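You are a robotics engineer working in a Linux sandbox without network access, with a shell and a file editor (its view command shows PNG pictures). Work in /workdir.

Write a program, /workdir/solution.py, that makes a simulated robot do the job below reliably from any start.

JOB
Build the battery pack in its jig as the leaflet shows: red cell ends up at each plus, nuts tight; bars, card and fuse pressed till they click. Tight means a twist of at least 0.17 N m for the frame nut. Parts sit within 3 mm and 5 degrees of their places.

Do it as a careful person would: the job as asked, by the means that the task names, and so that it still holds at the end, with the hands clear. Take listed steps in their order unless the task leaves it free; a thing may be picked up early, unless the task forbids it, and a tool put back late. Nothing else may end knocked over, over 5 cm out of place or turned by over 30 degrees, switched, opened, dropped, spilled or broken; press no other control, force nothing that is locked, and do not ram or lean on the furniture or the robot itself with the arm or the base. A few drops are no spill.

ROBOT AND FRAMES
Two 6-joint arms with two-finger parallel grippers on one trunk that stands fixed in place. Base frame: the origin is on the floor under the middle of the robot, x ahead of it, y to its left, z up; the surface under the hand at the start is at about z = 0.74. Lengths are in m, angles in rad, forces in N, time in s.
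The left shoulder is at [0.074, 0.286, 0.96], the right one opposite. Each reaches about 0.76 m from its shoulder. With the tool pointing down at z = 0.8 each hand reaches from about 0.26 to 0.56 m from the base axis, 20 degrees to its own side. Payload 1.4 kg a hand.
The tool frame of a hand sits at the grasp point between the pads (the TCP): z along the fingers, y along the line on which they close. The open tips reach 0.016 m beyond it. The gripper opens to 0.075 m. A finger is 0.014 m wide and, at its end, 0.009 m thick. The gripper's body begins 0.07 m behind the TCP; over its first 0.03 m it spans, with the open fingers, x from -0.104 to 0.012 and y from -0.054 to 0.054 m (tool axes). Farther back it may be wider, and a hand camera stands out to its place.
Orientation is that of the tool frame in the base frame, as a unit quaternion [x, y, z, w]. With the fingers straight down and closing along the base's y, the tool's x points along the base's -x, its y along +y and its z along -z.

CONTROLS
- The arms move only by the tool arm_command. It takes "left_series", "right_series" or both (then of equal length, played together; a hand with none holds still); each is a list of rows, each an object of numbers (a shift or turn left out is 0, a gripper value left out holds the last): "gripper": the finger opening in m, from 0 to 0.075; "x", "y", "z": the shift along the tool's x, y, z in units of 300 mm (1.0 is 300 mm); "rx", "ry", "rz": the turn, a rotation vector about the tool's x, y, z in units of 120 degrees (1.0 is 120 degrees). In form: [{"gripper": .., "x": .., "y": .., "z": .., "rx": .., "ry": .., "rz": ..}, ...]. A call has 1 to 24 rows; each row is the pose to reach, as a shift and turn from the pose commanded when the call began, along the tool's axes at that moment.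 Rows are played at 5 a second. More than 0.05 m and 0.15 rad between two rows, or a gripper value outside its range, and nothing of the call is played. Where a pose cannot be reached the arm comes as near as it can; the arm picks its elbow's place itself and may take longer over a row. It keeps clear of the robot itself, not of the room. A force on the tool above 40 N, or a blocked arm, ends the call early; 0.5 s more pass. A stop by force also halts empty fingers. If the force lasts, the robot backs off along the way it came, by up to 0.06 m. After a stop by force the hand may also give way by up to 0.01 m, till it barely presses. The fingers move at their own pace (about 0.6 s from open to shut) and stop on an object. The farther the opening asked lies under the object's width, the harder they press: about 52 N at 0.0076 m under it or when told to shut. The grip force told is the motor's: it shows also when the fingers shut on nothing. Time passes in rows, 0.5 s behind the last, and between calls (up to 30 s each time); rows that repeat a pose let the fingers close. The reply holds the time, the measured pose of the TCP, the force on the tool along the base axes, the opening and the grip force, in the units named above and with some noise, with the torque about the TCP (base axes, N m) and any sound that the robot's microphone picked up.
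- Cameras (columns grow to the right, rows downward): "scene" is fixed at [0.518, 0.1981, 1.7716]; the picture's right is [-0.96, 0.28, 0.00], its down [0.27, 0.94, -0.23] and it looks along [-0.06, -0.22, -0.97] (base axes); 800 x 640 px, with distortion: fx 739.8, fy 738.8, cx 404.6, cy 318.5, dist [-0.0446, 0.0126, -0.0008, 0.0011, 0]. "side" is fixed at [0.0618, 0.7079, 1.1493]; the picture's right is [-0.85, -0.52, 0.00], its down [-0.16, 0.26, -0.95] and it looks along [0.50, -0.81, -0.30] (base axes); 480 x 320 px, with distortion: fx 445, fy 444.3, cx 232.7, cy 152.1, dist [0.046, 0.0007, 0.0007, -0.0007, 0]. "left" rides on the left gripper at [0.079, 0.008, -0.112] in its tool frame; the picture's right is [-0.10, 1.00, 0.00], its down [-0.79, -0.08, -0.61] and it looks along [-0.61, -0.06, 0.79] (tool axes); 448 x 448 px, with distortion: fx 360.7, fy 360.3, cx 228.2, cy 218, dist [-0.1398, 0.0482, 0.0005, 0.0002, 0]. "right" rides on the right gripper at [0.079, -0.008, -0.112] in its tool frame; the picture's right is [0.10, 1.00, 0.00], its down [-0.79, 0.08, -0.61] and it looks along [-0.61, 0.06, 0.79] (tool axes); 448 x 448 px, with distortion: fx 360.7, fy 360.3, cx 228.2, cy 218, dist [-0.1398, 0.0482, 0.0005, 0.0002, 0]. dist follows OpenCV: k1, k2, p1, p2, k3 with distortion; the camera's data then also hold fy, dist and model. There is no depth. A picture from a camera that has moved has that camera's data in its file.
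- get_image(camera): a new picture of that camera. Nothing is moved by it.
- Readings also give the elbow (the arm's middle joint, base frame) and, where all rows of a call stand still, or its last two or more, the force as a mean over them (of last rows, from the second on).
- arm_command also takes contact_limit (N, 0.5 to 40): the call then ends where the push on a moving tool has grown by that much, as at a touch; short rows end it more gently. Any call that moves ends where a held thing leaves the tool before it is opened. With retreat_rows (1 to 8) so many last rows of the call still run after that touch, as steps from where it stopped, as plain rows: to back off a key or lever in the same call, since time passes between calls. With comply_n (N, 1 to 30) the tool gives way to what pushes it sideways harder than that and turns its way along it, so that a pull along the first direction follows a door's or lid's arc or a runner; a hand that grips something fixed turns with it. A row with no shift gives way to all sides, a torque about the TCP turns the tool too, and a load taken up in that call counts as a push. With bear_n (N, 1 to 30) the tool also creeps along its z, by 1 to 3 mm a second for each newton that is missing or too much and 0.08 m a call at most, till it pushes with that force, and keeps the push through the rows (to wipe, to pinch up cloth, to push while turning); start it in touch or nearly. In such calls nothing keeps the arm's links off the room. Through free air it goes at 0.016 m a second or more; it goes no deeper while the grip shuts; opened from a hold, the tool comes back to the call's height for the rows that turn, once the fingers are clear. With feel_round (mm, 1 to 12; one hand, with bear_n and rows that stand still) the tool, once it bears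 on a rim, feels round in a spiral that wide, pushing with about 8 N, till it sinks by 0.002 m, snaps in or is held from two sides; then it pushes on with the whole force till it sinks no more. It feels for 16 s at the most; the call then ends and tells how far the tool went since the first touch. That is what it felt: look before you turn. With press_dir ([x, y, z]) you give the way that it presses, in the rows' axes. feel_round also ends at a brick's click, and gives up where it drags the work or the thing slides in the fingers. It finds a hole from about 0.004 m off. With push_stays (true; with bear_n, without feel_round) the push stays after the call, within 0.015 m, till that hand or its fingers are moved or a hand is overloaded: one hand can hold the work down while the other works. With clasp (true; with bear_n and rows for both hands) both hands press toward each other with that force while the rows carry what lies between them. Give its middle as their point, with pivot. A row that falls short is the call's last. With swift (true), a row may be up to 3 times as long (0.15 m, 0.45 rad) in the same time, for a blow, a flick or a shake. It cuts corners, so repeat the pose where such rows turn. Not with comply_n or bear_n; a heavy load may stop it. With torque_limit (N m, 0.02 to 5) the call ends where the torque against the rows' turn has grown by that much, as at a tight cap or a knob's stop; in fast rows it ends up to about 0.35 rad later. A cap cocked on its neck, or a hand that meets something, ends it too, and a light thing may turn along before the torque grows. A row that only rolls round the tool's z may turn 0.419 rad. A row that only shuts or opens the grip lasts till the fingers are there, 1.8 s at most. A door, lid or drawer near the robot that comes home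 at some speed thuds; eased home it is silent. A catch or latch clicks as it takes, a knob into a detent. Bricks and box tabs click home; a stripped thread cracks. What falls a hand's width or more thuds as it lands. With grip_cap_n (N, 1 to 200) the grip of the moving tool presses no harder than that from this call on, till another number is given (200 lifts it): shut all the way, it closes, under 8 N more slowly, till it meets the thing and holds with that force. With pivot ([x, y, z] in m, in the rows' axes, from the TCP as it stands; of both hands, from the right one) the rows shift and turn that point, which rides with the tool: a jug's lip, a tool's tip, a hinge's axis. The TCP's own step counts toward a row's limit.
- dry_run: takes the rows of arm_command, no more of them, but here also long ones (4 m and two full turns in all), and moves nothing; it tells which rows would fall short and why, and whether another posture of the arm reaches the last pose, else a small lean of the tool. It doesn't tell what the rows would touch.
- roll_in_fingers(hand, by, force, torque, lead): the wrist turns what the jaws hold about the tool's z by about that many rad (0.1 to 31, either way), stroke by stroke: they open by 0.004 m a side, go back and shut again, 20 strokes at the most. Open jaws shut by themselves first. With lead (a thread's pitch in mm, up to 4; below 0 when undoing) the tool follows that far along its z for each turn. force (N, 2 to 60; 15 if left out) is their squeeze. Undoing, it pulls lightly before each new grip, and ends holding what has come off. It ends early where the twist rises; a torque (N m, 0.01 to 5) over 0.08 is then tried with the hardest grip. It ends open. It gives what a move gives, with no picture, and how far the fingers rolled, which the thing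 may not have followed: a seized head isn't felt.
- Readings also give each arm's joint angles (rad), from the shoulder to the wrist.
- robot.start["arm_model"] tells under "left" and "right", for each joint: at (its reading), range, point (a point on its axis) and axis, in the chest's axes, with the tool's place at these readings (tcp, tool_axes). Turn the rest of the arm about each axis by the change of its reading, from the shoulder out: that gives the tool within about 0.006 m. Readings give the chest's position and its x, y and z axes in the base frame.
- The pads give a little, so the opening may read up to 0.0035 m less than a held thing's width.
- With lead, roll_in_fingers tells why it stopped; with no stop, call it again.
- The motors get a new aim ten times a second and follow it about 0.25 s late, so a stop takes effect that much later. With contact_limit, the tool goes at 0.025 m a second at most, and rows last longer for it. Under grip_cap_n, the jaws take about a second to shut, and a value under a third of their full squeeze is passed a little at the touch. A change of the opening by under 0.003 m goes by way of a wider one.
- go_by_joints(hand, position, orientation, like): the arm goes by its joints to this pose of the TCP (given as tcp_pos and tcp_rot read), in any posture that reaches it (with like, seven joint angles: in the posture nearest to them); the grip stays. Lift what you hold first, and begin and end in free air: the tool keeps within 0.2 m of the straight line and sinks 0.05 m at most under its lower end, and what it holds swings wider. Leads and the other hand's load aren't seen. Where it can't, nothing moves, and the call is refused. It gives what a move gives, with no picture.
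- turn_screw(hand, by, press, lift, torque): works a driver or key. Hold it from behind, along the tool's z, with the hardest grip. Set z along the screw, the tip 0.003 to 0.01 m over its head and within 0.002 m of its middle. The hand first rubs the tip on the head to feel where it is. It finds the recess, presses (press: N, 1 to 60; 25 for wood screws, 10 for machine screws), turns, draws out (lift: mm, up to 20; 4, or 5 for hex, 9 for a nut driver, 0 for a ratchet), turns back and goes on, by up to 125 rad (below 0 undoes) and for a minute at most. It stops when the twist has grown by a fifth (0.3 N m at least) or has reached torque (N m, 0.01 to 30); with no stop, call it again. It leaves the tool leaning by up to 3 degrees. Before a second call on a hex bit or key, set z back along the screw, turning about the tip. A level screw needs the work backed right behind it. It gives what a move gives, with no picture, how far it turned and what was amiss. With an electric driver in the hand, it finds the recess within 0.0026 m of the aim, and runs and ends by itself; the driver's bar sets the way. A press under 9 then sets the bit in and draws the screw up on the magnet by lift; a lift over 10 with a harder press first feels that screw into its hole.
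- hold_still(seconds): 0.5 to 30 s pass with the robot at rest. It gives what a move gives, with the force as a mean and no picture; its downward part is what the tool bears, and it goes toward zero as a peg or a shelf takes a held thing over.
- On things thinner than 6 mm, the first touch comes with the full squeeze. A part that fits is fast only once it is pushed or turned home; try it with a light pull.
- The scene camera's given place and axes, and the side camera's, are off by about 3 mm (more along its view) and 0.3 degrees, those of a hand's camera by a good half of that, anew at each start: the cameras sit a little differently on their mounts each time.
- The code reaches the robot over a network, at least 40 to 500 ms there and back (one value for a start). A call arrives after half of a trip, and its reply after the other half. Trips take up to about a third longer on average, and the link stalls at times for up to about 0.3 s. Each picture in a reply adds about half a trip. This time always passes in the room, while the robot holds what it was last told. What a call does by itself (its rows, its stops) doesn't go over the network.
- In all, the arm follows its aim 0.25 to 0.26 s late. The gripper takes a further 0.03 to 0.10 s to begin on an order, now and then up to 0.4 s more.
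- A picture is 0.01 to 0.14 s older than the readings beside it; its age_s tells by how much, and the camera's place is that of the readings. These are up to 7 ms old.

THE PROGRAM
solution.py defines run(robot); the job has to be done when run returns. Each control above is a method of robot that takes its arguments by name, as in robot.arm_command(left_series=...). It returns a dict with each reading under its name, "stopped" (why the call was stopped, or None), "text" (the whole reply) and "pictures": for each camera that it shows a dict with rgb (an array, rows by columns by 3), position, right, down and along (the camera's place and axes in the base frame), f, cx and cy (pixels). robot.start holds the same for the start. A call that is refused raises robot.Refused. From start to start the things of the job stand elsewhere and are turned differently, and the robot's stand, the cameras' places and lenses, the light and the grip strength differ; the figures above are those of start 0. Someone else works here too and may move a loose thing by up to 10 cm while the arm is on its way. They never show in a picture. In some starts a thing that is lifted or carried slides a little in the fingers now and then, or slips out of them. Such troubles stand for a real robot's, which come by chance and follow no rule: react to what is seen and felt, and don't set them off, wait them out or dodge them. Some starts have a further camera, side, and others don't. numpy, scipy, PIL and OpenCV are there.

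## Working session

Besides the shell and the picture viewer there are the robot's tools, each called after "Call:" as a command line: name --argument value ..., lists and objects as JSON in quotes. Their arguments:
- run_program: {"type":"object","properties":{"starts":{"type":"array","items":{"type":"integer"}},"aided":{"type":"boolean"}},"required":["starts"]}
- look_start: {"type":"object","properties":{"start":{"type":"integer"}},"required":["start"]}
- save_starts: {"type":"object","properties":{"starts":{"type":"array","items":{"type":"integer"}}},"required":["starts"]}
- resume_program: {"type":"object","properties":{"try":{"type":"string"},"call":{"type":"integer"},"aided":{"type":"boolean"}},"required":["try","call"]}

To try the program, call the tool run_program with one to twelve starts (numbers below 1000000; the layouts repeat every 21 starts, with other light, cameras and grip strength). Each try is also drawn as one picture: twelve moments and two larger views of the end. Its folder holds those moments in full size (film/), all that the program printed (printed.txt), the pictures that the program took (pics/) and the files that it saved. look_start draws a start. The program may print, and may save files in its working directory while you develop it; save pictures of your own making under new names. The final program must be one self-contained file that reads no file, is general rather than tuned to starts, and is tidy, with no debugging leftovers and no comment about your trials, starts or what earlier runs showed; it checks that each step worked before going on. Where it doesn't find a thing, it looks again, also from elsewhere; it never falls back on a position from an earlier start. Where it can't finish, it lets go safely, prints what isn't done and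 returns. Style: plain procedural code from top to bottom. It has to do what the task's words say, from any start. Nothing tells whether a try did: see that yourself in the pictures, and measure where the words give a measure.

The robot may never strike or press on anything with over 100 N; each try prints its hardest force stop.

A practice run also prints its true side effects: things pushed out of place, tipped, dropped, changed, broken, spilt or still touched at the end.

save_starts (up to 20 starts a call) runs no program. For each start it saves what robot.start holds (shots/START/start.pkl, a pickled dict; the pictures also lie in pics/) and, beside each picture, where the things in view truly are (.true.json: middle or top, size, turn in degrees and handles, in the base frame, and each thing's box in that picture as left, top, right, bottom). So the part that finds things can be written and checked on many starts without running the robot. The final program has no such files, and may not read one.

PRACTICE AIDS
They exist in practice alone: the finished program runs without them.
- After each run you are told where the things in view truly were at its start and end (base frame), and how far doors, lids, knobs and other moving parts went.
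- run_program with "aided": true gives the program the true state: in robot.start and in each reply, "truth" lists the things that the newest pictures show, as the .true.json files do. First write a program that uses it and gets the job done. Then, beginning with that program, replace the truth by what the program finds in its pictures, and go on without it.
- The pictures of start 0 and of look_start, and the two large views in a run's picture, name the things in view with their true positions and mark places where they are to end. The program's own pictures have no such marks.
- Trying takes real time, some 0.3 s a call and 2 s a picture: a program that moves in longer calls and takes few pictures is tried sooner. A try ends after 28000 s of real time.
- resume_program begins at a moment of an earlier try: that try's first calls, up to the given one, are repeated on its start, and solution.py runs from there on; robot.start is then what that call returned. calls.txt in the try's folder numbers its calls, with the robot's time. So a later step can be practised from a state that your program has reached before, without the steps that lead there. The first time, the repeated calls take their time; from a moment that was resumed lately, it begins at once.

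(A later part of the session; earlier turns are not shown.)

```bash
cd /workdir; cat src/c_filter.py src/d_vision.py
```

```text
# ---------------------------------------------------------------- the arms

# A finger as it looks: cross-sections in the tool frame, with the far edge x, the thickness and z, and its outline.
FINGER = [(-4.6, 2.5, 15.3), (-17.8, 5.2, 0.7), (-29, 7.4, -12.3), (-55, 18.7, -39.5), (-94, 25, -55), (-94, 28, -63)]
FINGER_OUTLINE = np.array([(-41.1, 1.7, -25.2), (-17.8, 0.1, 0.7), (-4.6, 0.1, 15.2), (5.3, 0.2, 15.4),
                           (6.5, 2.4, 14.8), (6.1, 3.7, 9.5), (6.3, 7.4, -12.3), (6.5, 18.7, -39.5)])
# A finger as it touches things: a stack of blocks, each from which x to which, how thick, and from which z to which.
TIP = 16
FINGER_BLOCKS = [((-7, 7), 9, (5, TIP)), ((-30.5, 7), 9, (-11, 5)), ((-49, 12), 17.5, (-32.5, -11)),
                 ((-78, 12), 22, (-46.5, -32.5)), ((-104, 12), 28, (-70, -46.5))]
# The hand's body, motor, boom and camera, each as eight corners.
BODY = [lattice((-102, 10), (-54, 54), (-100, -68)), lattice((-76, -10), (-33, 33), (-205, -100)),
        lattice((-10, 79), (-14, 14), (-129, -115)), apply(pose((79, 0, -112), (0, -0.66, 0)), lattice((-12, 12), (-21, 21), (-23, 0)))]


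def hand_blocks(gap):
    """The pieces of a hand as it looks, each as eight corners in the tool frame."""
    blocks = []
    for side in BOTH:
        cuts = [lattice((x, 6.4), side * (gap / 2 + np.array([0, thick])), [z]) for x, thick, z in FINGER]
        blocks += [np.vstack(pair) for pair in zip(cuts, cuts[1:])]
    return blocks + [lattice((-98, 8), (-54, 54), (-100, -63))] + BODY[1:]


def chain(arm, joints):
    """The tool's pose at these joint angles, and the motion that each joint gives it."""
    link, motions = np.eye(4), []
    for axis, point, angle in zip(arm.axes, arm.points, joints - arm.at):
        along = link[:3, :3] @ axis
        motions.append(np.r_[np.cross(apply(link, point), along), along])
        link = link @ pose(point, axis * angle) @ pose(-point)
    return link @ arm.tool, np.transpose(motions)


def bends(arm, tools):
    """The angles between the links that bring the tool to each of these poses."""
    shoulder, upper, fore, neck = arm.links
    x, y, height = np.moveaxis(tools[..., :3, :3] @ arm.wrist + tools[..., :3, 3] - arm.foot, -1, 0)
    swing = np.arctan2(y, x)
    cos, sin = np.cos(swing)[..., None], np.sin(swing)[..., None]
    outward = cos * tools[..., 0, :3] + sin * tools[..., 1, :3]
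    sideways = cos * tools[..., 1, :3] - sin * tools[..., 0, :3]
    lean = np.arctan2(outward[..., 2], -tools[..., 2, 2])
    hinge = np.cos(lean)[..., None] * outward + np.sin(lean)[..., None] * tools[..., 2, :3]
    out, up = np.hypot(x, y) - shoulder - neck * np.sin(lean), height + neck * np.cos(lean)
    elbow = np.arccos(np.clip((out ** 2 + up ** 2 - upper ** 2 - fore ** 2) / (2 * upper * fore), -1, 1))
    lift = np.arctan2(out, up) - np.arctan2(fore * np.sin(elbow), upper + fore * np.cos(elbow))
    return np.stack([swing, lift, elbow, np.pi - lean - lift - elbow, np.arcsin(np.clip(sideways[..., 2], -1, 1)),
                     np.arctan2(hinge[..., 1], -hinge[..., 0])], -1)


def joints_for(arm, tools):
    return arm.at + arm.signs * (bends(arm, tools) - arm.bends)


def read_pose(reply, name):
    return pose(1000 * np.array(reply[name + "_tcp_pos"]), Rotation.from_quat(reply[name + "_tcp_rot"]).as_rotvec())


def camera_pose(picture):
    return pose_of_axes([picture["right"], picture["down"], picture["along"]], 1000 * np.array(picture["position"]))


def add_arm(name, side, start):
    model = start["arm_model"][name]
    used = [i for i, axis in enumerate(model["axis"]) if any(axis)]
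    chest = pose_of_axes(start["chest axes"], 1000 * np.array(start["chest position"]))
    axes = np.array(model["axis"])[used] @ chest[:3, :3].T
    points = apply(chest, 1000 * np.array(model["point"])[used])
    tool = chest @ pose_of_axes(model["tool_axes"], 1000 * np.array(model["tcp"]))
    wrist = points[5] + axes[5] * ((points[4] - points[5]) @ axes[5])
    arm = Record(name=name, kind="arm", side=side, axes=axes / length(axes)[:, None], points=points, tool=tool,
                 at=np.array(model["at"])[used], limits=np.array(model["range"])[used].T,
                 foot=np.r_[points[0, :2], points[1, 2]], wrist=apply(np.linalg.inv(tool), wrist),
                 links=(length((points[1] - points[0])[:2]), *length(np.diff([*points[1:4], wrist], axis=0))),
                 read=read_pose(start, name), gap=1000 * start[name + "_finger_gap"], slot=new_slot(18), held=None)
    arm.bends = bends(arm, tool)
    arm.signs = np.sign([(bends(arm, chain(arm, arm.at + 0.01 * e)[0]) - arm.bends) @ e for e in np.eye(6)])
    usual = pointing_down((400, side * 100, 820))
    arm.usual = joints_for(arm, usual)
    world.spread[arm.slot, arm.slot] = np.diag(np.repeat([0.045, 0.012, PLAY], 6) ** 2)
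    arm.base = add_node(None, pose(arm.foot), [25] * 3 + [0.02] * 3)
    arm.mount = np.linalg.inv(arm.read) @ camera_pose(start["pictures"][name])
    arm.camera = add_node(arm, arm.mount, [2] * 3 + [0.004] * 3, balance=None)
    slope = (np.linalg.inv(adjoint(usual)) @ locate_hand(arm, usual)[1])[:3]
    correct(slope, np.zeros(3), 8.0 ** 2 * np.eye(3), 1e3 * np.eye(3))
    return arm


# ---------------------------------------------------------------- the filter
# A node is a pose on a parent: the table, a hand or another part. An arm has an offset, a gain
# and some play at each joint, which tell where its hand truly is when it is read somewhere.

STATES = 192
PLAY = 0.003


def new_slot(size):
    world.used += size
    return slice(world.used - size, world.used)


def add_node(parent, local, doubt, kind="node", **fields):
    node = Record(slot=new_slot(6), kind=kind, **fields)
    world.nodes.append(node)
    settle(node, parent, local, doubt)
    return node


def settle(node, parent, local, doubt, about=None):
    """Puts a node on a parent anew, forgetting what was known of it."""
    node.parent, node.local = parent, local
    world.spread[node.slot] = world.spread[:, node.slot] = 0
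    loosen(node, doubt, about)


def loosen(node, doubt, about=None):
    """Adds doubt along and round the parent's axes, about a point that is given in them."""
    if about is None:
        about = apply(node.local, node.shape.middle if hasattr(node, "shape") else np.zeros(3))
    root = adjoint(np.linalg.inv(node.local) @ pose(about)) * doubt
    root[5] *= not is_round(node.kind)
    world.spread[node.slot, node.slot] += root @ root.T


def locate_hand(arm, read):
    joints = joints_for(arm, read)
    zero, gain, play = world.state[arm.slot].reshape(3, 6)
    tool, motions = chain(arm, joints + zero + gain * (joints - arm.usual) + play)
    base, slope = locate(arm.base)
    base = base @ pose(-arm.foot)
    slope[:, arm.slot] = adjoint(base) @ np.hstack([motions, motions * (joints - arm.usual), motions])
    return base @ tool, slope


def locate(node):
    """A node's pose in the base frame, and how it moves with the filter's states."""
    if node is None:
        return np.eye(4), np.zeros((6, STATES))
    if node.kind == "arm":
        return locate_hand(node, node.read)
    place, slope = locate(node.parent)
    place = place @ node.local
    slope[:, node.slot] += adjoint(place)
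    return place, slope


def where(node):
    return locate(node)[0]


def joints_to_reach(arm, targets):
    """The joint angles that the arm reads when its hand is truly at each of these poses."""
    zero, gain, play = world.state[arm.slot].reshape(3, 6)
    joints = joints_for(arm, pose(arm.foot) @ np.linalg.inv(arm.base.local) @ targets)
    return (joints - zero - play + gain * arm.usual) / (1 + gain)


def reading_for(arm, target):
    return chain(arm, joints_to_reach(arm, target))[0]


def unsettle(arm, keep=0.3, size=1.7 * PLAY):
    """Forgets how the play in the joints lies, all but a share; a change of the load calls for this."""
    play = slice(arm.slot.stop - 6, arm.slot.stop)
    world.state[play] *= keep
    world.spread[play] *= keep
    world.spread[:, play] *= keep
    world.spread[play, play] += (1 - keep ** 2) * size ** 2 * np.eye(6)


def note_pose(arm, read):
    """Takes a new reading. The play in the joints is the less known the farther they have moved."""
    keep = np.exp(-np.abs(joints_for(arm, read) - joints_for(arm, arm.read)).max() / 0.25)
    unsettle(arm, keep, PLAY)
    arm.read = read


def correct(slope, found, floor, weight):
    """Takes in a best fit that was found with the prior slope . spread . slope' + floor and this information."""
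    link = world.spread @ slope.T
    prior = slope @ link + floor
    world.state += link @ np.linalg.solve(prior, found)
    world.spread -= link @ np.linalg.solve(np.eye(len(found)) + weight @ prior, weight) @ link.T
    world.spread = (world.spread + world.spread.T) / 2
    for node in world.nodes:
        node.local = moved(node.local, world.state[node.slot])
        world.state[node.slot] = 0


# ---------------------------------------------------------------- pictures

def project(shot, points):
    """Pixels of points that are given in the camera's axes."""
    depth = np.maximum(points[..., 2], 5)
    x, y = points[..., 0] / depth, points[..., 1] / depth
    k1, k2, p1, p2, k3 = shot.dist
    r2 = np.minimum(x * x + y * y, 1.5)
    scale = 1 + r2 * (k1 + r2 * (k2 + r2 * k3))
    bent = [x * scale + 2 * p1 * x * y + p2 * (r2 + 2 * x * x), y * scale + p1 * (r2 + 2 * y * y) + 2 * p2 * x * y]
    return np.stack(bent, -1) * shot.focus + shot.centre


def pixels_of(shot, points):
    return project(shot, apply(np.linalg.inv(where(shot.camera)), points))


def sample(image, pixels, outside=0):
    """The image at a grid of pixels (rows by columns by 2)."""
    return cv2.remap(image, np.float32(pixels), None, cv2.INTER_LINEAR, borderValue=(outside,) * 4)


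def blur(image, width):
    return cv2.GaussianBlur(image, (0, 0), width)


def fill(mask, pixels, value=1):
    cv2.fillConvexPoly(mask, cv2.convexHull(np.int32(np.round(np.clip(pixels, -9999, 9999)))), value)


def tint_of(rgb):
    """Red against green, and yellow against blue, whatever the brightness."""
    red, green, blue = np.moveaxis(rgb, -1, 0)
    return np.stack([red - green, (red + green) / 2 - blue], -1) / (rgb.mean(-1, keepdims=True) + 12)


def gradients(rgb):
    smooth = blur(rgb, 0.6)
    return [cv2.Sobel(smooth, cv2.CV_32F, dx, 1 - dx, ksize=1) / 2 for dx in (1, 0)]


def edge_field(rgb):
    """Each pixel's edge as a vector at twice its angle, near 1 long where it is clear."""
    gx, gy = gradients(rgb)
    xx, yy, xy = (gx * gx).sum(2), (gy * gy).sum(2), (gx * gy).sum(2)
    faint = (0.05 * blur(rgb.mean(2), 2) + 3) ** 2
    return np.dstack([xx - yy, 2 * xy]) / (xx + yy + faint)[..., None]


def robot_mask(shot):
    """Where the robot hides the view."""
    mask = np.zeros(shot.rgb.shape[:2], np.uint8)
    for arm in world.arms:
        if shot.camera is arm.camera:
            for block in hand_blocks(arm.gap)[:-3]:
                fill(mask, project(shot, apply(np.linalg.inv(arm.camera.local), block)))
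        elif shot.camera is world.scene:
            hand, joints = where(arm), bends(arm, arm.read)
            for block in hand_blocks(arm.gap):
                fill(mask, pixels_of(shot, apply(hand, block + 8 * np.sign(block - block.mean(0)))))
            leans = np.cumsum(np.r_[0, joints[1:4]]) + (np.pi / 2, 0, 0, 0)
            links = np.c_[np.outer(np.sin(leans), (np.cos(joints[0]), np.sin(joints[0]))), np.cos(leans)]
            knots = arm.foot + np.cumsum(links * np.array(arm.links)[:, None], 0)
            for ends in zip(knots, knots[1:]):
                fill(mask, pixels_of(shot, np.vstack([end + 50 * lattice(BOTH, BOTH, BOTH) for end in ends])))
    return cv2.dilate(mask, np.ones((7, 7), np.uint8))


def white_balance(shot):
    """The gains that give the table, which is the greenest of the wide surfaces, its usual colour."""
    pixels = pixels_of(shot, lattice(np.arange(330, 630, 5), np.arange(-300, 300, 5), [table_level()]))[None]
    colours = sample(blur(shot.rgb, 1), pixels)[sample(shot.mask, pixels, 1) == 0]
    redness = tint_of(colours)[:, 0]
    gains = TABLE_RGB / np.median(colours[redness <= np.percentile(redness, 30)], 0)
    return np.float32(gains / gains.mean())


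def develop(picture, camera):
    """Works out from a picture all that the fits need."""
    rgb = np.float32(picture["rgb"])
    shot = Record(camera=camera, rgb=rgb, dist=picture.get("dist", np.zeros(5)), gradients=gradients(rgb),
                  focus=np.array([picture["f"], picture.get("fy", picture["f"])]),
                  centre=np.array([picture["cx"], picture["cy"]]), field=edge_field(rgb), likeness={})
    shot.mask = robot_mask(shot)
    if camera.balance is None:
        camera.balance = white_balance(shot)
    shot.tint = tint_of(blur(rgb, 0.7) * camera.balance)
    shot.glare = blur(np.float32(np.sort(rgb, 2)[..., 1] > 235), 0.7)
    return shot


def colour_map(shot, index):
    """From 0 to 1: how like a colour each pixel is."""
    if index not in shot.likeness:
        line, width, washed = list(COLOURS.values())[index]
        likeness = washed * shot.glare
        for start, end in np.float32([line[:-1], line[1:]]).transpose(1, 0, 2):
            share = np.clip((shot.tint - start) @ (end - start) / length(end - start) ** 2, 0, 1)[..., None]
            likeness = np.maximum(likeness, np.exp(-0.5 * (length(shot.tint - start - share * (end - start)) / width) ** 2))
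        shot.likeness[index] = likeness
    return shot.likeness[index]


# ---------------------------------------------------------------- fitting parts to a picture

def is_hidden(eye, points, blockers):
    """Which points lie behind a solid of one of these (shape, pose) pairs."""
    hidden = np.zeros(len(points), bool)
    rays = (points - eye) / length(points - eye)[:, None]
    for shape, place in blockers:
        middle = apply(place, shape.middle) - eye
        near = np.flatnonzero(middle @ middle - (rays @ middle) ** 2 < shape.radius ** 2)
        if not len(near):
            continue
        start = apply(np.linalg.inv(place), eye)
        ray = (points[near] - eye) @ place[:3, :3] + 1e-9
        for solid in shape.solids:
            a, b = (solid.low + 0.3 - start) / ray, (solid.high - 0.3 - start) / ray
            enter, leave = np.minimum(a, b).max(1), np.maximum(a, b).min(1)
            if solid.round:
                away, radius = start[:2] - (solid.low + solid.high)[:2] / 2, (solid.high - solid.low)[0] / 2 - 0.3
                square, dot = (ray[:, :2] ** 2).sum(1), ray[:, :2] @ away
                half = np.sqrt(np.maximum(dot ** 2 - square * (away @ away - radius ** 2), 0))
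                enter, leave = np.maximum(enter, (-dot - half) / square), np.minimum(leave, (half - dot) / square)
            hidden[near] |= np.maximum(enter, 0) < np.minimum(leave, 1)
    return hidden


def facing_edges(shape, place, eye):
    """The edge samples of a shape that face the eye, as rows of point and direction."""
    toward = apply(np.linalg.inv(place), eye) - shape.edges[:, :3]
    a, b = ((toward * shape.edges[:, k:k + 3]).sum(1) > 0 for k in (6, 9))
    rows = shape.edges[np.where(shape.edges[:, 12] > 0, a != b, a | b)]
    return np.c_[apply(place, rows[:, :3]), rows[:, 3:6] @ place[:3, :3].T]


def in_sight(shot, camera, subjects, blockers):
    """The edge samples and colour probes of these (shape, pose) pairs that a camera at this pose sees."""
    edges, probes, colours, eye = [], [], [], camera[:3, 3]
    for shape, place in subjects:
        edges.append(facing_edges(shape, place, eye))
        toward = apply(np.linalg.inv(place), eye) - shape.probes[:, :3]
        facing = np.flatnonzero((toward * shape.probes[:, 3:]).sum(1) > 0.4 * length(toward))
        facing = facing[np.random.default_rng(0).permutation(len(facing))[:150]]
        probes.append(apply(place, shape.probes[facing, :3]))
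        colours.append(shape.colours[facing])
    edges, probes, colours = np.vstack(edges), np.vstack(probes), np.concatenate(colours)
    points = np.vstack([edges[:, :3], probes])
    local = apply(np.linalg.inv(camera), points)
    pixels = project(shot, local)
    seen = (length(local[:, :2]) < 1.1 * local[:, 2]) & (sample(shot.mask, pixels[None], 1)[0] == 0)
    seen &= ((pixels > 4) & (pixels < np.array(shot.mask.shape[::-1]) - 5)).all(1)
    seen[seen] = ~is_hidden(eye, points[seen], blockers)
    on_edge, on_face = seen[:len(edges)], seen[len(edges):]
    return Record(edges=edges[on_edge], probes=probes[on_face], colours=colours[on_face], share=on_edge.mean())


def flow(shot, view, points):
    """The pixels of points, and how they move with a small motion of the frame they are given in."""
    pixels = project(shot, apply(view, points))
    shifts = np.stack([project(shot, apply(view, points + 0.01 * e)) - pixels for e in np.eye(3)], -1) / 0.01
    return pixels, np.concatenate([shifts, np.cross(points[:, None], shifts)], -1)


def edge_flow(shot, view, edges):
    """As flow, with each sample's normal and length in the picture."""
    pixels, slopes = flow(shot, view, edges[:, :3])
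    along = np.einsum("nij,nj->ni", slopes[..., :3], edges[:, 3:])
    size = length(along) + 1e-9
    return pixels, slopes, along[:, ::-1] * (1, -1) / size[:, None], size


def rough_search(shot, view, sight, prior):
    """The motion within the prior that best lays the model over the picture's edges and colours."""
    pixels, slopes, normals, size = edge_flow(shot, view, sight.edges[::len(sight.edges) // 250 + 1])
    doubled = np.float32(np.c_[normals[:, 0] ** 2 - normals[:, 1] ** 2, 2 * normals.prod(1)] * size[:, None] / size.sum())
    every = len(sight.probes) // 80 + 1
    spots, spot_slopes = flow(shot, view, sight.probes[::every])
    colours = sight.colours[::every]
    root = np.linalg.cholesky(prior)
    _, widths, modes = np.linalg.svd((slopes @ root).reshape(-1, 6) / np.sqrt(len(pixels)), full_matrices=False)
    modes, best, reach = root @ modes.T / widths, np.zeros(6), 3 * widths
    while reach[0] > 1.6:
        step = 1.5
        while np.prod(2 * (reach // step) + 1) > 5000:
            step *= 1.15
        tries = best + lattice(*[np.arange(-n, n + 1) * step for n in reach // step])
        motions = np.float32(tries @ modes.T)
        moved_pixels = (motions @ np.float32(slopes).reshape(-1, 6).T).reshape(len(tries), -1, 2) + np.float32(pixels)
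        score = sample(blur(shot.field, 0.5 * step), moved_pixels).reshape(len(tries), -1) @ doubled.ravel()
        score *= max(1, step / 2.5)
        for colour in set(colours):
            moved_spots = spots[colours == colour] + np.einsum("nij,tj->tni", spot_slopes[colours == colour], motions)
            score += 0.5 * sample(colour_map(shot, colour), moved_spots).sum(1) / len(spots)
        best = tries[np.argmax(score - 0.006 * ((tries / widths) ** 2).sum(1))]
        reach = np.minimum(reach, step if step > 1.5 else 0)
    return modes @ best


def nearest_edges(shot, pixels, normals, reach):
    """How far along its normal each sample finds an edge in the picture, and how clear that is (0 to 1)."""
    steps = np.arange(-reach - 0.5, reach + 0.6, 0.5)
    line = pixels[:, None] + normals[:, None] * steps[:, None]
    aside = (normals[:, ::-1] * (1, -1))[:, None]
    gx, gy = (sum(sample(image, line + k * aside) for k in (-1, 0, 1)) / 3 for image in shot.gradients)
    nx, ny = normals.T[:, :, None, None]
    across, along = length(gx * nx + gy * ny), length(gx * ny - gy * nx)
    faint = 0.02 * sample(shot.rgb, line).mean((1, 2))[:, None] + 2
    inner = across[:, 1:-1]
    peak = (inner >= across[:, :-2]) & (inner > across[:, 2:]) & (inner > faint) & (inner > 1.5 * along[:, 1:-1])
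    merit = peak * np.sqrt(np.minimum(inner, 30)) * np.exp(-(steps[1:-1] / reach) ** 2)
    best = merit.argmax(1) + 1
    a, b, c = (across[np.arange(len(pixels)), best + k] for k in (-1, 0, 1))
    clarity = (merit.max(1) > 0) * np.minimum(0.4 * b / faint[:, 0], 1)
    return steps[best] + 0.25 * (a - c) / np.minimum(a - 2 * b + c, -1e-6), clarity


def fine_search(shot, view, edges, prior, motion):
    """Draws the model's edges onto the picture's: the motion, its information and the share that fits."""
    stiffness = np.linalg.inv(prior)
    for reach in (3, 2.5, 2):
        pixels, slopes, normals, size = edge_flow(shot, moved(view, motion), edges)
        misses, found = nearest_edges(shot, pixels, normals, reach)
        rows, worth, step = np.einsum("ni,nij->nj", normals, slopes), np.minimum(size, 6) / 3, np.zeros(6)
        for _ in range(4):
            weights = worth * found / (1 + ((misses - rows @ step) * 2.5 / reach) ** 2) ** 2
            weight = rows.T @ (rows * weights[:, None])
            step = np.linalg.solve(weight + stiffness, rows.T @ (weights * misses) - stiffness @ motion)
        motion = motion + step
    return motion, weight, np.average(found * (np.abs(misses - rows @ step) < 1), weights=worth)


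def colour_match(shot, view, sight):
    """From 0 to 1: how well the colours agree, away from the blurred edges. The worst colour counts most."""
    spots, outline = project(shot, apply(view, sight.probes)), project(shot, apply(view, sight.edges[:, :3]))
    clear = np.minimum(length(spots[:, None] - outline).min(1) / 2.5, 1) ** 2 + 1e-6
    matches, weights = [0.5], [0.5]
    for colour in set(sight.colours):
        own = sight.colours == colour
        likeness = sample(colour_map(shot, colour), spots[None, own])[0]
        matches.append(np.average(np.r_[likeness, 0.5], weights=np.r_[clear[own], 0.5]))
        weights.append(min(clear[own].sum(), 12))
    return 1 / np.average(1 / (np.array(matches) + 0.2), weights=weights) - 0.2


def fit(shot, subjects, blockers, prior):
    """Fits (shape, pose) pairs to a picture as one body. The motion is given in the first one's frame."""
    into = np.linalg.inv(subjects[0][1])
    subjects, blockers = ([(shape, into @ place) for shape, place in pairs] for pairs in (subjects, blockers))
    camera = into @ where(shot.camera)
    view = np.linalg.inv(camera)
    sight = in_sight(shot, camera, subjects, subjects + blockers)
    if len(sight.edges) < 15:
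        return None
    motion = rough_search(shot, view, sight, prior)
    sight = in_sight(shot, np.linalg.inv(moved(view, motion)), subjects, subjects + blockers)
    if len(sight.edges) < 15:
        return None
    motion, weight, support = fine_search(shot, view, sight.edges, prior, motion)
    colour = colour_match(shot, moved(view, motion), sight)
    return Record(motion=motion, weight=weight, support=support, colour=colour, share=sight.share,
                  quality=support + 0.6 * colour)


def relative_slope(node, camera):
    """How a node moves against the camera, in its own axes, with the filter's states."""
    place, slope = locate(node)
    return np.linalg.inv(adjoint(place)) @ (slope - locate(camera)[1])


def known(*left_out):
    return [thing for thing in world.things if thing.found and not any(thing is other for other in left_out)]


def placed(things):
    return [(thing.shape, where(thing)) for thing in things]
```

```bash
cd /workdir; cat src/e_find.py src/h_seats.py src/i_look.py
```

```text
# ---------------------------------------------------------------- following the parts

def verdict(result):
    """True if a fit shows its part, False if the part is clearly not there, None if it cannot tell."""
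    if result is None or result.share < 0.15:
        return None
    if result.support > 0.4 and result.colour > 0.25 and result.quality > 0.8:
        return True
    return False if result.share > 0.4 and (result.quality < 0.6 or result.support < 0.35) else None


def picture_floor(shot, thing):
    """What one picture cannot tell about a part, however many edges agree: its distance most of all,
    and its tilt where it is flat and seen face on."""
    ray = apply(np.linalg.inv(where(thing)), where(shot.camera)[:3, 3]) - thing.shape.middle
    pixel, along = length(ray) / shot.focus[0], ray / length(ray)
    root = np.zeros((6, 10))
    root[:, :6] = np.diag(pixel * np.repeat([0.2, 0.3 / thing.shape.radius], 3))
    root[:3, 6] = ray * 0.3 * pixel / thing.shape.radius
    root[3:, 7:] = (np.eye(3) - np.outer(along, along)) * 1.5 * pixel / np.ptp(np.vstack(thing.shape.corners) @ along)
    root = adjoint(pose(thing.shape.middle)) @ root
    return root @ root.T


def fit_part(shot, thing):
    slope, floor = relative_slope(thing, shot.camera), picture_floor(shot, thing)
    result = fit(shot, placed([thing]), placed(known(thing)), slope @ world.spread @ slope.T + floor)
    if result is not None:
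        result.slope, result.floor = slope, floor
    return result


def track(shot, thing):
    """Fits one part and, if it is seen, takes the fit in."""
    result = thing.result = fit_part(shot, thing)
    if verdict(result):
        correct(result.slope, result.motion, result.floor, result.weight)
    return verdict(result)


def calibrate_camera(shot, arm):
    """Finds where a hand's camera sits from the outline of the fingers."""
    edges = np.array([np.r_[start + part * (end - start), (end - start) * 1.5 / length(end - start)]
                      for side in BOTH for line in [(FINGER_OUTLINE + (0, arm.gap / 2, 0)) * (1, side, 1)]
                      for start, end in zip(line, line[1:]) for part in evenly(0, 1, 1.5 / length(end - start))])
    slope, floor = relative_slope(arm, arm.camera), np.diag([0.2, 0.2, 0.4, 0.002, 0.002, 0.002]) ** 2
    view, prior = np.linalg.inv(arm.camera.local), slope @ world.spread @ slope.T + floor
    motion = rough_search(shot, view, Record(edges=edges, probes=np.zeros((0, 3)), colours=np.zeros(0)), prior)
    motion, weight, support = fine_search(shot, view, edges, prior, motion)
    if support > 0.5:
        correct(slope, motion, floor, weight)
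        shot.mask = robot_mask(shot)


def align(shot):
    """Finds roughly where the camera is from all that stands on the table."""
    things = [thing for thing in known() if thing.parent.kind != "arm"]
    slope, floor = relative_slope(things[0], shot.camera), np.diag(np.repeat([1.5, 0.006], 3) ** 2)
    result = fit(shot, placed(things), [], slope @ world.spread @ slope.T + floor)
    world.last = result
    if result is not None and result.support > 0.35:
        correct(slope, result.motion, floor, result.weight)


# ---------------------------------------------------------------- the table from above

CELL = 2
MAP_X, MAP_Y = np.arange(100, 950, CELL), np.arange(-650, 650, CELL)


def map_index(points):
    """The row and column of the table's maps at these points."""
    return (points[..., :2] - np.float32((MAP_X[0], MAP_Y[0]))) / CELL


def table_level():
    return world.table.local[2, 3]


def plan_view(shot, height):
    """For each cell of the maps, the pixel that shows it if it lies so high above the table."""
    points = lattice(MAP_X, MAP_Y, [table_level() + height]).reshape(len(MAP_X), len(MAP_Y), 3)
    local = apply(np.linalg.inv(where(shot.camera)), points)
    return np.where((length(local[..., :2]) < 1.1 * local[..., 2])[..., None], project(shot, local), -9)


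def silhouettes(shot, things, margin):
    mask = np.zeros_like(shot.mask)
    view = np.linalg.inv(where(shot.camera))
    for shape, place in placed(things):
        for corners in shape.corners:
            local = apply(view @ place, corners)
            if (length(local[:, :2]) < 1.2 * local[:, 2]).any():
                fill(mask, project(shot, local))
    return cv2.dilate(mask, np.ones((2 * margin + 1,) * 2, np.uint8))


def survey_table(shot):
    """Maps the table top, and the heights of what stands on it and is not a part of the job."""
    pixels = plan_view(shot, 0)
    in_view = sample(shot.mask, pixels, 1) == 0
    bare = in_view & (length(blur(sample(shot.tint, pixels), 1) - tint_of(TABLE_RGB)) < 0.075)
    square = np.ones((3, 3), np.uint8)
    bare = cv2.morphologyEx(np.uint8(bare), cv2.MORPH_OPEN, square)
    if world.top is None:
        _, labels, sizes, _ = cv2.connectedComponentsWithStats(bare)
        world.top = np.zeros_like(bare)
        for label in np.flatnonzero(sizes[1:, 4] > 0.1 * sizes[1:, 4].max()) + 1:
            world.top[labels == label] = 1
        fill(world.top, np.argwhere(world.top)[:, ::-1])
    behind = np.cumsum(cv2.erode(world.top, square, iterations=10), 0) > 0
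    strange = behind & in_view & (bare == 0) & (sample(silhouettes(shot, known(), 3), pixels) == 0)
    _, labels, sizes, _ = cv2.connectedComponentsWithStats(cv2.morphologyEx(np.uint8(strange), cv2.MORPH_OPEN, square))
    large = (labels > 0) & (sizes[labels, 4] * CELL ** 2 > 15000)
    ramp = LEAFLET_SLOPE * CELL * np.cumsum(np.maximum.accumulate(large, 0), 0)
    heights = np.maximum(ramp, np.where((labels > 0) & ~large, STRANGER_HEIGHT, 0))
    world.strangers = np.float32(np.where(in_view, heights, np.maximum(ramp, world.strangers)))
    world.leaflets = cv2.morphologyEx(np.uint8(large), cv2.MORPH_OPEN, square, iterations=15) | (ramp > 80)


LEAFLET_SLOPE = 1.9
STRANGER_HEIGHT = 70


def height_map(things):
    """How high these parts reach above the table, cell by cell."""
    heights = np.zeros((len(MAP_X), len(MAP_Y)), np.float32)
    blocks = [apply(place, corners) for shape, place in placed(things) for corners in shape.corners]
    for block in sorted(blocks, key=lambda corners: corners[:, 2].max()):
        fill(heights, map_index(block)[:, ::-1], float(block[:, 2].max() - table_level()))
    return heights


def map_cells(points):
    cells = np.int32(map_index(points) + 0.5)
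    return np.clip(cells[..., 0], 0, len(MAP_X) - 1), np.clip(cells[..., 1], 0, len(MAP_Y) - 1)


# ---------------------------------------------------------------- finding a part anew

ON_END, ON_BACK, ON_FACE, ON_HEAD = (0, 0, 0), (0, 90, 0), (0, -90, 0), (180, 0, 0)
FIXED = ("jig", "cell rack", "card rack")
# The ways in which each kind may lie, the usual one first.
RESTS = {kind: [ON_END] for kind in SOLIDS} | {"fuse": [ON_BACK], "card": [ON_BACK, ON_FACE]}
RESTS |= {kind: [ON_END, ON_BACK] for kind in SOLIDS if kind.endswith("cell")}
RESTS |= {kind: [ON_END, ON_BACK, ON_HEAD] for kind in SOLIDS if kind.endswith(("nut", "bar"))}
RESTS["frame"] = [ON_END, ON_BACK, ON_FACE]


def is_ground(thing):
    """Tells if other parts may have come to lie on this one."""
    return thing.kind in FIXED or thing.parent.kind == "jig"


def resting(shape, turn):
    """The pose of a part that is turned so (in degrees), with its middle over the origin and lying on z = 0."""
    place = pose(turn=np.array(turn) * DEG)
    low = min(apply(place, corners)[:, 2].min() for corners in shape.corners)
    return pose((*-apply(place, shape.middle)[:2], -low)) @ place


def stencil(shape, rest):
    """A part from straight above: its level, its edges and colours at about that level, and a ring round it."""
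    eye = np.array([0.0, 0.0, 1e5])
    edges = facing_edges(shape, rest, eye)
    edges = edges[~is_hidden(eye, edges[:, :3], [(shape, rest)]) & (length(edges[:, 3:5]) > 0.1)]
    level = np.median(edges[:, 2])
    probes = apply(rest, shape.probes[:, :3])
    upward = (shape.probes[:, 3:] @ rest[2, :3] > 0.4) & (np.abs(probes[:, 2] - level) < 9)
    upward &= ~is_hidden(eye, probes, [(shape, rest)])
    hull = cv2.convexHull(np.float32(apply(rest, np.vstack(shape.corners))[:, :2]))
    around = lattice(*[np.arange(low - 7, high + 7, 2.0) for low, high in zip(hull.min(0)[0], hull.max(0)[0])])
    ring = around[[2.5 < -cv2.pointPolygonTest(hull, tuple(point), True) < 7 for point in around]]
    return level, edges[np.abs(edges[:, 2] - level) < 4], probes[upward, :2], shape.colours[upward], ring


def stencil_score(image, points, weights):
    """The weighted sum of the image at these points round each cell."""
    cells = np.int32(np.round(points / CELL))
    half = np.abs(cells).max(0)
    kernel = np.zeros(2 * half + 1, np.float32)
    np.add.at(kernel, tuple((cells + half).T), weights)
    return cv2.filter2D(image, -1, kernel, borderType=cv2.BORDER_CONSTANT)


def likely_places(shot, thing, rest, count):
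    """The poses in which a part that rests so is most like what the picture shows."""
    level, edges, probes, colours, ring = stencil(thing.shape, rest)
    pixels = plan_view(shot, level)
    taken = silhouettes(shot, [other for other in known(thing) if not is_ground(other) or thing.kind in FIXED], 0)
    free = sample(shot.mask | taken, pixels, 1) == 0
    allowed = free & (cv2.dilate(world.top, np.ones((9, 9), np.uint8)) > 0) & (world.leaflets == 0)
    if not allowed.any():
        return []
    window = tuple(slice(max(0, k.min() - 20), k.max() + 20) for k in np.nonzero(allowed))
    pixels, free, allowed = pixels[window], free[window], allowed[window]
    field = [blur(layer * free, 0.8) for layer in cv2.split(edge_field(sample(shot.rgb, pixels)))]
    maps = {colour: sample(colour_map(shot, colour), pixels) * free for colour in set(colours)}
    main = np.bincount(colours).argmax()
    span = np.pi / 2 if thing.kind in FIXED else np.pi
    yaws = [0] if is_round(thing.kind) and abs(rest[2, 2]) > 0.9 else evenly(-span, span, max(6 / thing.shape.radius, 6 * DEG))
    best, best_yaw = np.full(free.shape, -1, np.float32), np.zeros(free.shape)
    for yaw in yaws:
        turn = pose(turn=(0, 0, yaw))[:2, :2].T
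        size, angle = length(edges[:, 3:5]), 2 * (np.arctan2(edges[:, 4], edges[:, 3]) + yaw)
        score = sum(stencil_score(layer, edges[:, :2] @ turn, wave * size / size.sum())
                    for layer, wave in zip(field, (np.cos(angle), -np.sin(angle))))
        for colour, image in maps.items():
            points = probes[colours == colour]
            weights = np.full(len(points), (0.25 + 0.25 * (colour == main) * len(maps)) / len(points) / len(maps))
            if colour == main:
                points, weights = np.vstack([points, ring]), np.r_[weights, np.full(len(ring), -0.3 / len(ring))]
            score += stencil_score(image, points @ turn, weights)
        best_yaw[score > best] = yaw
        best = np.maximum(best, score)
    best[~allowed] = -1
    places = []
    for _ in range(count):
        row, column = np.unravel_index(best.argmax(), best.shape)
        at = (MAP_X[window[0]][row], MAP_Y[window[1]][column], table_level())
        places.append((pose(at, (0, 0, best_yaw[row, column])) @ rest, level))
        cv2.circle(best, (int(column), int(row)), 6, -1, -1)
    return places


def homes_of(thing):
    """The places in the racks where such a part may stand."""
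    if thing.kind.endswith("cell"):
        return [("cell rack", pose((x, y, 4))) for x, y in RACK_HOLES]
    return {"card": [("card rack", pose((-25, 0, 4.3), (0, 0.05, 0)))],
            "fuse": [("card rack", pose((29.3, 0, 5.9)))]}.get(thing.kind, [])


def first(kind):
    return next(thing for thing in world.things if thing.kind == kind)


def guesses(shot, thing, turns):
    """Where a part may be, as (parent, pose on it, doubt, head start)."""
    for kind, local in homes_of(thing):
        rack = first(kind)
        if rack.found and all(length(offset(where(rack) @ local, where(other))[:3]) > 8 for other in known(thing, rack)):
            yield rack, local, [0.8, 0.8, 0.3, 0.02, 0.03, 0.02], 0.1
    for seat in world.seats:
        if seat.part is thing:
            yield first(seat.base), raised(seat.local, 2), [1, 1, 2, 0.02, 0.02, 0.02], 0
    ground, eye = height_map([other for other in known(thing) if is_ground(other)]), where(shot.camera)[:3, 3]
    for turn in turns:
        for place, level in likely_places(shot, thing, resting(thing.shape, turn), 6):
            height = float(ground[map_cells(apply(place, thing.shape.middle))])
            ray = eye - place[:3, 3] - (0, 0, level)
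            local = np.linalg.inv(where(world.table)) @ pose(ray * height / ray[2]) @ place
            yield world.table, local, [2, 2, 0.05, 0.001, 0.001, 0.1], -0.1 * (height > 0)
            if shot.camera is not world.scene and thing.not_at:
                yield world.table, raised(local, 4), [4, 4, 4, 0.12, 0.12, 0.1], -0.2


def is_possible(shot, thing, place):
    """A part cannot reach into another one. From afar, it is not taken to be where a near look missed it."""
    points = apply(place, (thing.shape.probes[:, :3] + thing.shape.middle) / 2)
    if shot.camera is world.scene and any(length(points.mean(0) - spot) < 12 for spot in thing.not_at):
        return False
    return all(is_inside(solid, apply(np.linalg.inv(where(other)), points), 0).mean() < 0.15
               for other in known(thing, thing.parent) for solid in other.shape.solids)


def search(shot, thing, turns, least):
    """Looks for a part all over a picture, in each of these ways of resting. If in vain, it stays as it was."""
    before, spread, results = (thing.parent, thing.local), world.spread.copy(), []
    for parent, local, doubt, head_start in guesses(shot, thing, turns):
        settle(thing, parent, local, doubt)
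        result = fit_part(shot, thing)
        if verdict(result) and result.share > 0.25 and is_possible(shot, thing, moved(where(thing), result.motion)):
            results.append((result.quality + head_start, parent, local, doubt, result))
    world.last = sorted(results, key=lambda entry: -entry[0])
    quality, *best = max(results, key=lambda entry: entry[0], default=[0])
    if quality > least:
        settle(thing, *best[:3])
        thing.found = thing.seen = bool(track(shot, thing))
    else:
        (thing.parent, thing.local), world.spread = before, spread

# ---------------------------------------------------------------- the leaflet

def seat(kind, base, at, depth, rest, clicks=False):
    """Where a part goes on another one, how far it sinks into it on the way, and by how much at the
    most it stands out when it has found its way in."""
    return Record(kind=kind, base=base, local=pose(at), depth=depth, rest=rest, clicks=clicks, part=None, done=False)


def leaflet_steps():
    cells = [seat(kind, "holder", (ROW, POCKETS[i], 4.5), 13.2, 4)
             for kind, pockets in (("plus cell", (0, 1, 4, 5)), ("minus cell", (2, 3, 6, 7))) for i in pockets]
    return [seat("holder", "jig", (0, 0, 11.2), 6.8, 3), *cells,
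            seat("frame", "holder", (ROW, 0, 61.6), 26.4, 3.5),
            *[seat("nut", "holder", (ROW, y, 74.1), 13.9, 10) for y in POSTS],
            *[seat(kind, "holder", (ROW, y, 70.7), 3.9, 3, True)
              for kind, y in (("blue bar", -67.2), ("yellow bar", 0), ("red bar", 67.2))],
            seat("card", "holder", (-18.7, -35, 5), 12.7, 9, True),
            seat("fuse", "holder", (-18.7, 50.1, 6.7), 11, 9, True)]


def spot_on(base, local, depth=0, rest=0):
    return Record(base=base, local=local, depth=depth, rest=rest)


def pose_of(spot):
    return where(spot.base) @ spot.local

# ---------------------------------------------------------------- looking

NUDGED = np.array([2.5, 2.5, 0.1, 0.002, 0.002, 0.08])
SLIDES = np.outer([0.05, 0.7, 3], [2, 0.1, 2, 0.004, 0.07, 0.004])
IN_PLAY = np.array([0.5, 0.5, 0.1, 0.001, 0.001, 0.003])


def is_loose(thing):
    return thing.kind not in FIXED and thing.parent.kind != "arm" and not any(seat.done and seat.part is thing for seat in world.seats)


def slide_doubt(shot, thing):
    """How far a held part may have slid: a wider doubt counts only if the part then fits the picture clearly better."""
    before, qualities = world.spread.copy(), []
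    for doubt in SLIDES:
        loosen(thing, doubt, PADS)
        result = fit_part(shot, thing)
        qualities.append(result.quality if verdict(result) else 0)
        world.spread = before.copy()
    return SLIDES[np.argmax(np.array(qualities) - (0, 0.1, 0.15))]


def follow(shot, thing):
    """Tracks a part; one that may have moved, and is not seen in its place, is sought a little way round."""
    if thing.parent.kind == "arm":
        loosen(thing, slide_doubt(shot, thing), PADS)
    thing.seen, before = track(shot, thing), world.spread.copy()
    if thing.seen is False and is_loose(thing):
        loosen(thing, 2 * NUDGED)
        thing.seen = bool(track(shot, thing))
        world.spread = world.spread if thing.seen else before


def lose(thing):
    thing.not_at.append(apply(where(thing), thing.shape.middle))
    thing.found, thing.misses, thing.hunts = False, 0, 0


def look(arm):
    """Takes a picture with a hand's camera, and fits all that it shows."""
    picture = world.robot.get_image(camera=arm.name)["pictures"][arm.name]
    note_pose(arm, camera_pose(picture) @ np.linalg.inv(arm.mount))
    shot = develop(picture, arm.camera)
    if arm.gap > 25 and not arm.held:
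        calibrate_camera(shot, arm)
    slope = relative_slope(first("jig"), arm.camera)[:3]
    if np.trace(slope @ world.spread @ slope.T) > 4 ** 2:
        align(shot)
    for thing in known():
        follow(shot, thing)
        ray = where(arm.camera)[:3, 3] - where(thing)[:3, 3]
        thing.misses = 0 if thing.seen else thing.misses + (thing.seen is False and ray[2] > 0.45 * length(ray))
        if thing.misses > 1 and is_loose(thing):
            lose(thing)
    return shot


def look_from_above():
    return develop(world.robot.get_image(camera="scene")["pictures"]["scene"], world.scene)


def astray(shot):
    """The loose parts that are lost, or that a picture doesn't show in their places."""
    return [thing for thing in world.things if is_loose(thing)
            and (not thing.found or verdict(fit_part(shot, thing)) is False)]


def search_all(shot, things, ways, qualities):
    """Looks for these parts in so many of their ways of resting; the clearest finds are settled first."""
    for least in qualities:
        for thing in things:
            if not thing.seen:
                search(shot, thing, RESTS[thing.kind][:ways], least)


def hunt():
    """Looks for lost parts with the hands' cameras, first where they were last and then all over the table."""
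    lost = [thing for thing in world.things if not thing.found and thing.hunts < 2]
    views = list(lattice((290, 430, 570), np.arange(-420, 421, 140)))
    for thing in lost:
        thing.hunts, thing.seen = thing.hunts + 1, None
    while views and not all(thing.found for thing in lost):
        sought = next(thing for thing in lost if not thing.found)
        homes = homes_of(sought)
        last = sought.not_at[-1] if sought.not_at else where(first(homes[0][0] if homes else "jig"))[:3, 3]
        x, y = views.pop(length(np.array(views) - last[:2]).argmin())
        arm = world.arms[int(y < 0)]
        tool = pointing_down((0.7 * x + 50, y, table_level() + 150), 0, (x - 450) / 10 * DEG)
        if world.top[map_cells(np.array([x, y]))]:
            travel(arm, tool, 75)
            search_all(look(arm), [thing for thing in lost if not thing.found], None, [1.05])


def survey():
    """Checks the loose parts from above, and finds those that are not where they were."""
    if not astray(look_from_above()):
        return
    for arm in world.arms:
        park(arm)
    shot = look_from_above()
    things = astray(shot)
    for thing in things:
        thing.seen = None
    search_all(shot, things, None, [1.25, 1])
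    hunt()
    for arm in world.arms:
        park(arm)
    survey_table(look_from_above())


def set_up(robot):
    """Parks the arms and finds all parts in the scene camera's picture."""
    world.__dict__.update(robot=robot, state=np.zeros(STATES), spread=np.zeros((STATES, STATES)), used=0, nodes=[],
                          top=None, strangers=0, clicks=0, seats=leaflet_steps())
    world.table = add_node(None, pose((0, 0, 740)), [0, 0, 10, 0, 0, 0])
    world.scene = add_node(None, camera_pose(robot.start["pictures"]["scene"]), [3, 3, 5] + [0.005] * 3, balance=None)
    world.arms = [add_arm("left", 1, robot.start), add_arm("right", -1, robot.start)]
    kinds = [*FIXED, *sorted((seat.kind for seat in world.seats), key=lambda kind: -shape_of(kind).radius)]
    world.things = [add_node(world.table, np.eye(4), np.zeros(6), kind=kind, shape=shape_of(kind), found=False,
                             seen=None, misses=0, hunts=0, not_at=[]) for kind in kinds]
    for arm in world.arms:
        sweep(arm, np.linspace(joints_for(arm, arm.read), joints_for(arm, park_pose(arm)), 40), 75)
    find_parts(look_from_above())


def find_parts(shot):
    survey_table(shot)
    world.leaflets *= 0
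    search_all(shot, [thing for thing in world.things if thing.shape.radius > 60], 1, [0])
    survey_table(shot)
    search_all(shot, world.things, 1, [1.25, 1])
    survey_table(shot)


def get_bearings():
    """Lets each hand look at the table from a few sides, which tells how far off its readings are."""
    x, y, _ = where(first("jig"))[:3, 3]
    for arm in world.arms:
        for ahead, aside, height, yaw, pitch in ((0, 130, 220, -20, 0), (60, 100, 160, -80, 20), (40, 150, 140, 45, 5)):
            at = (min(x, 380) + ahead, y / 2 + arm.side * aside, table_level() + height)
            travel(arm, pointing_down(at, arm.side * yaw * DEG, pitch * DEG))
            look(arm)
```

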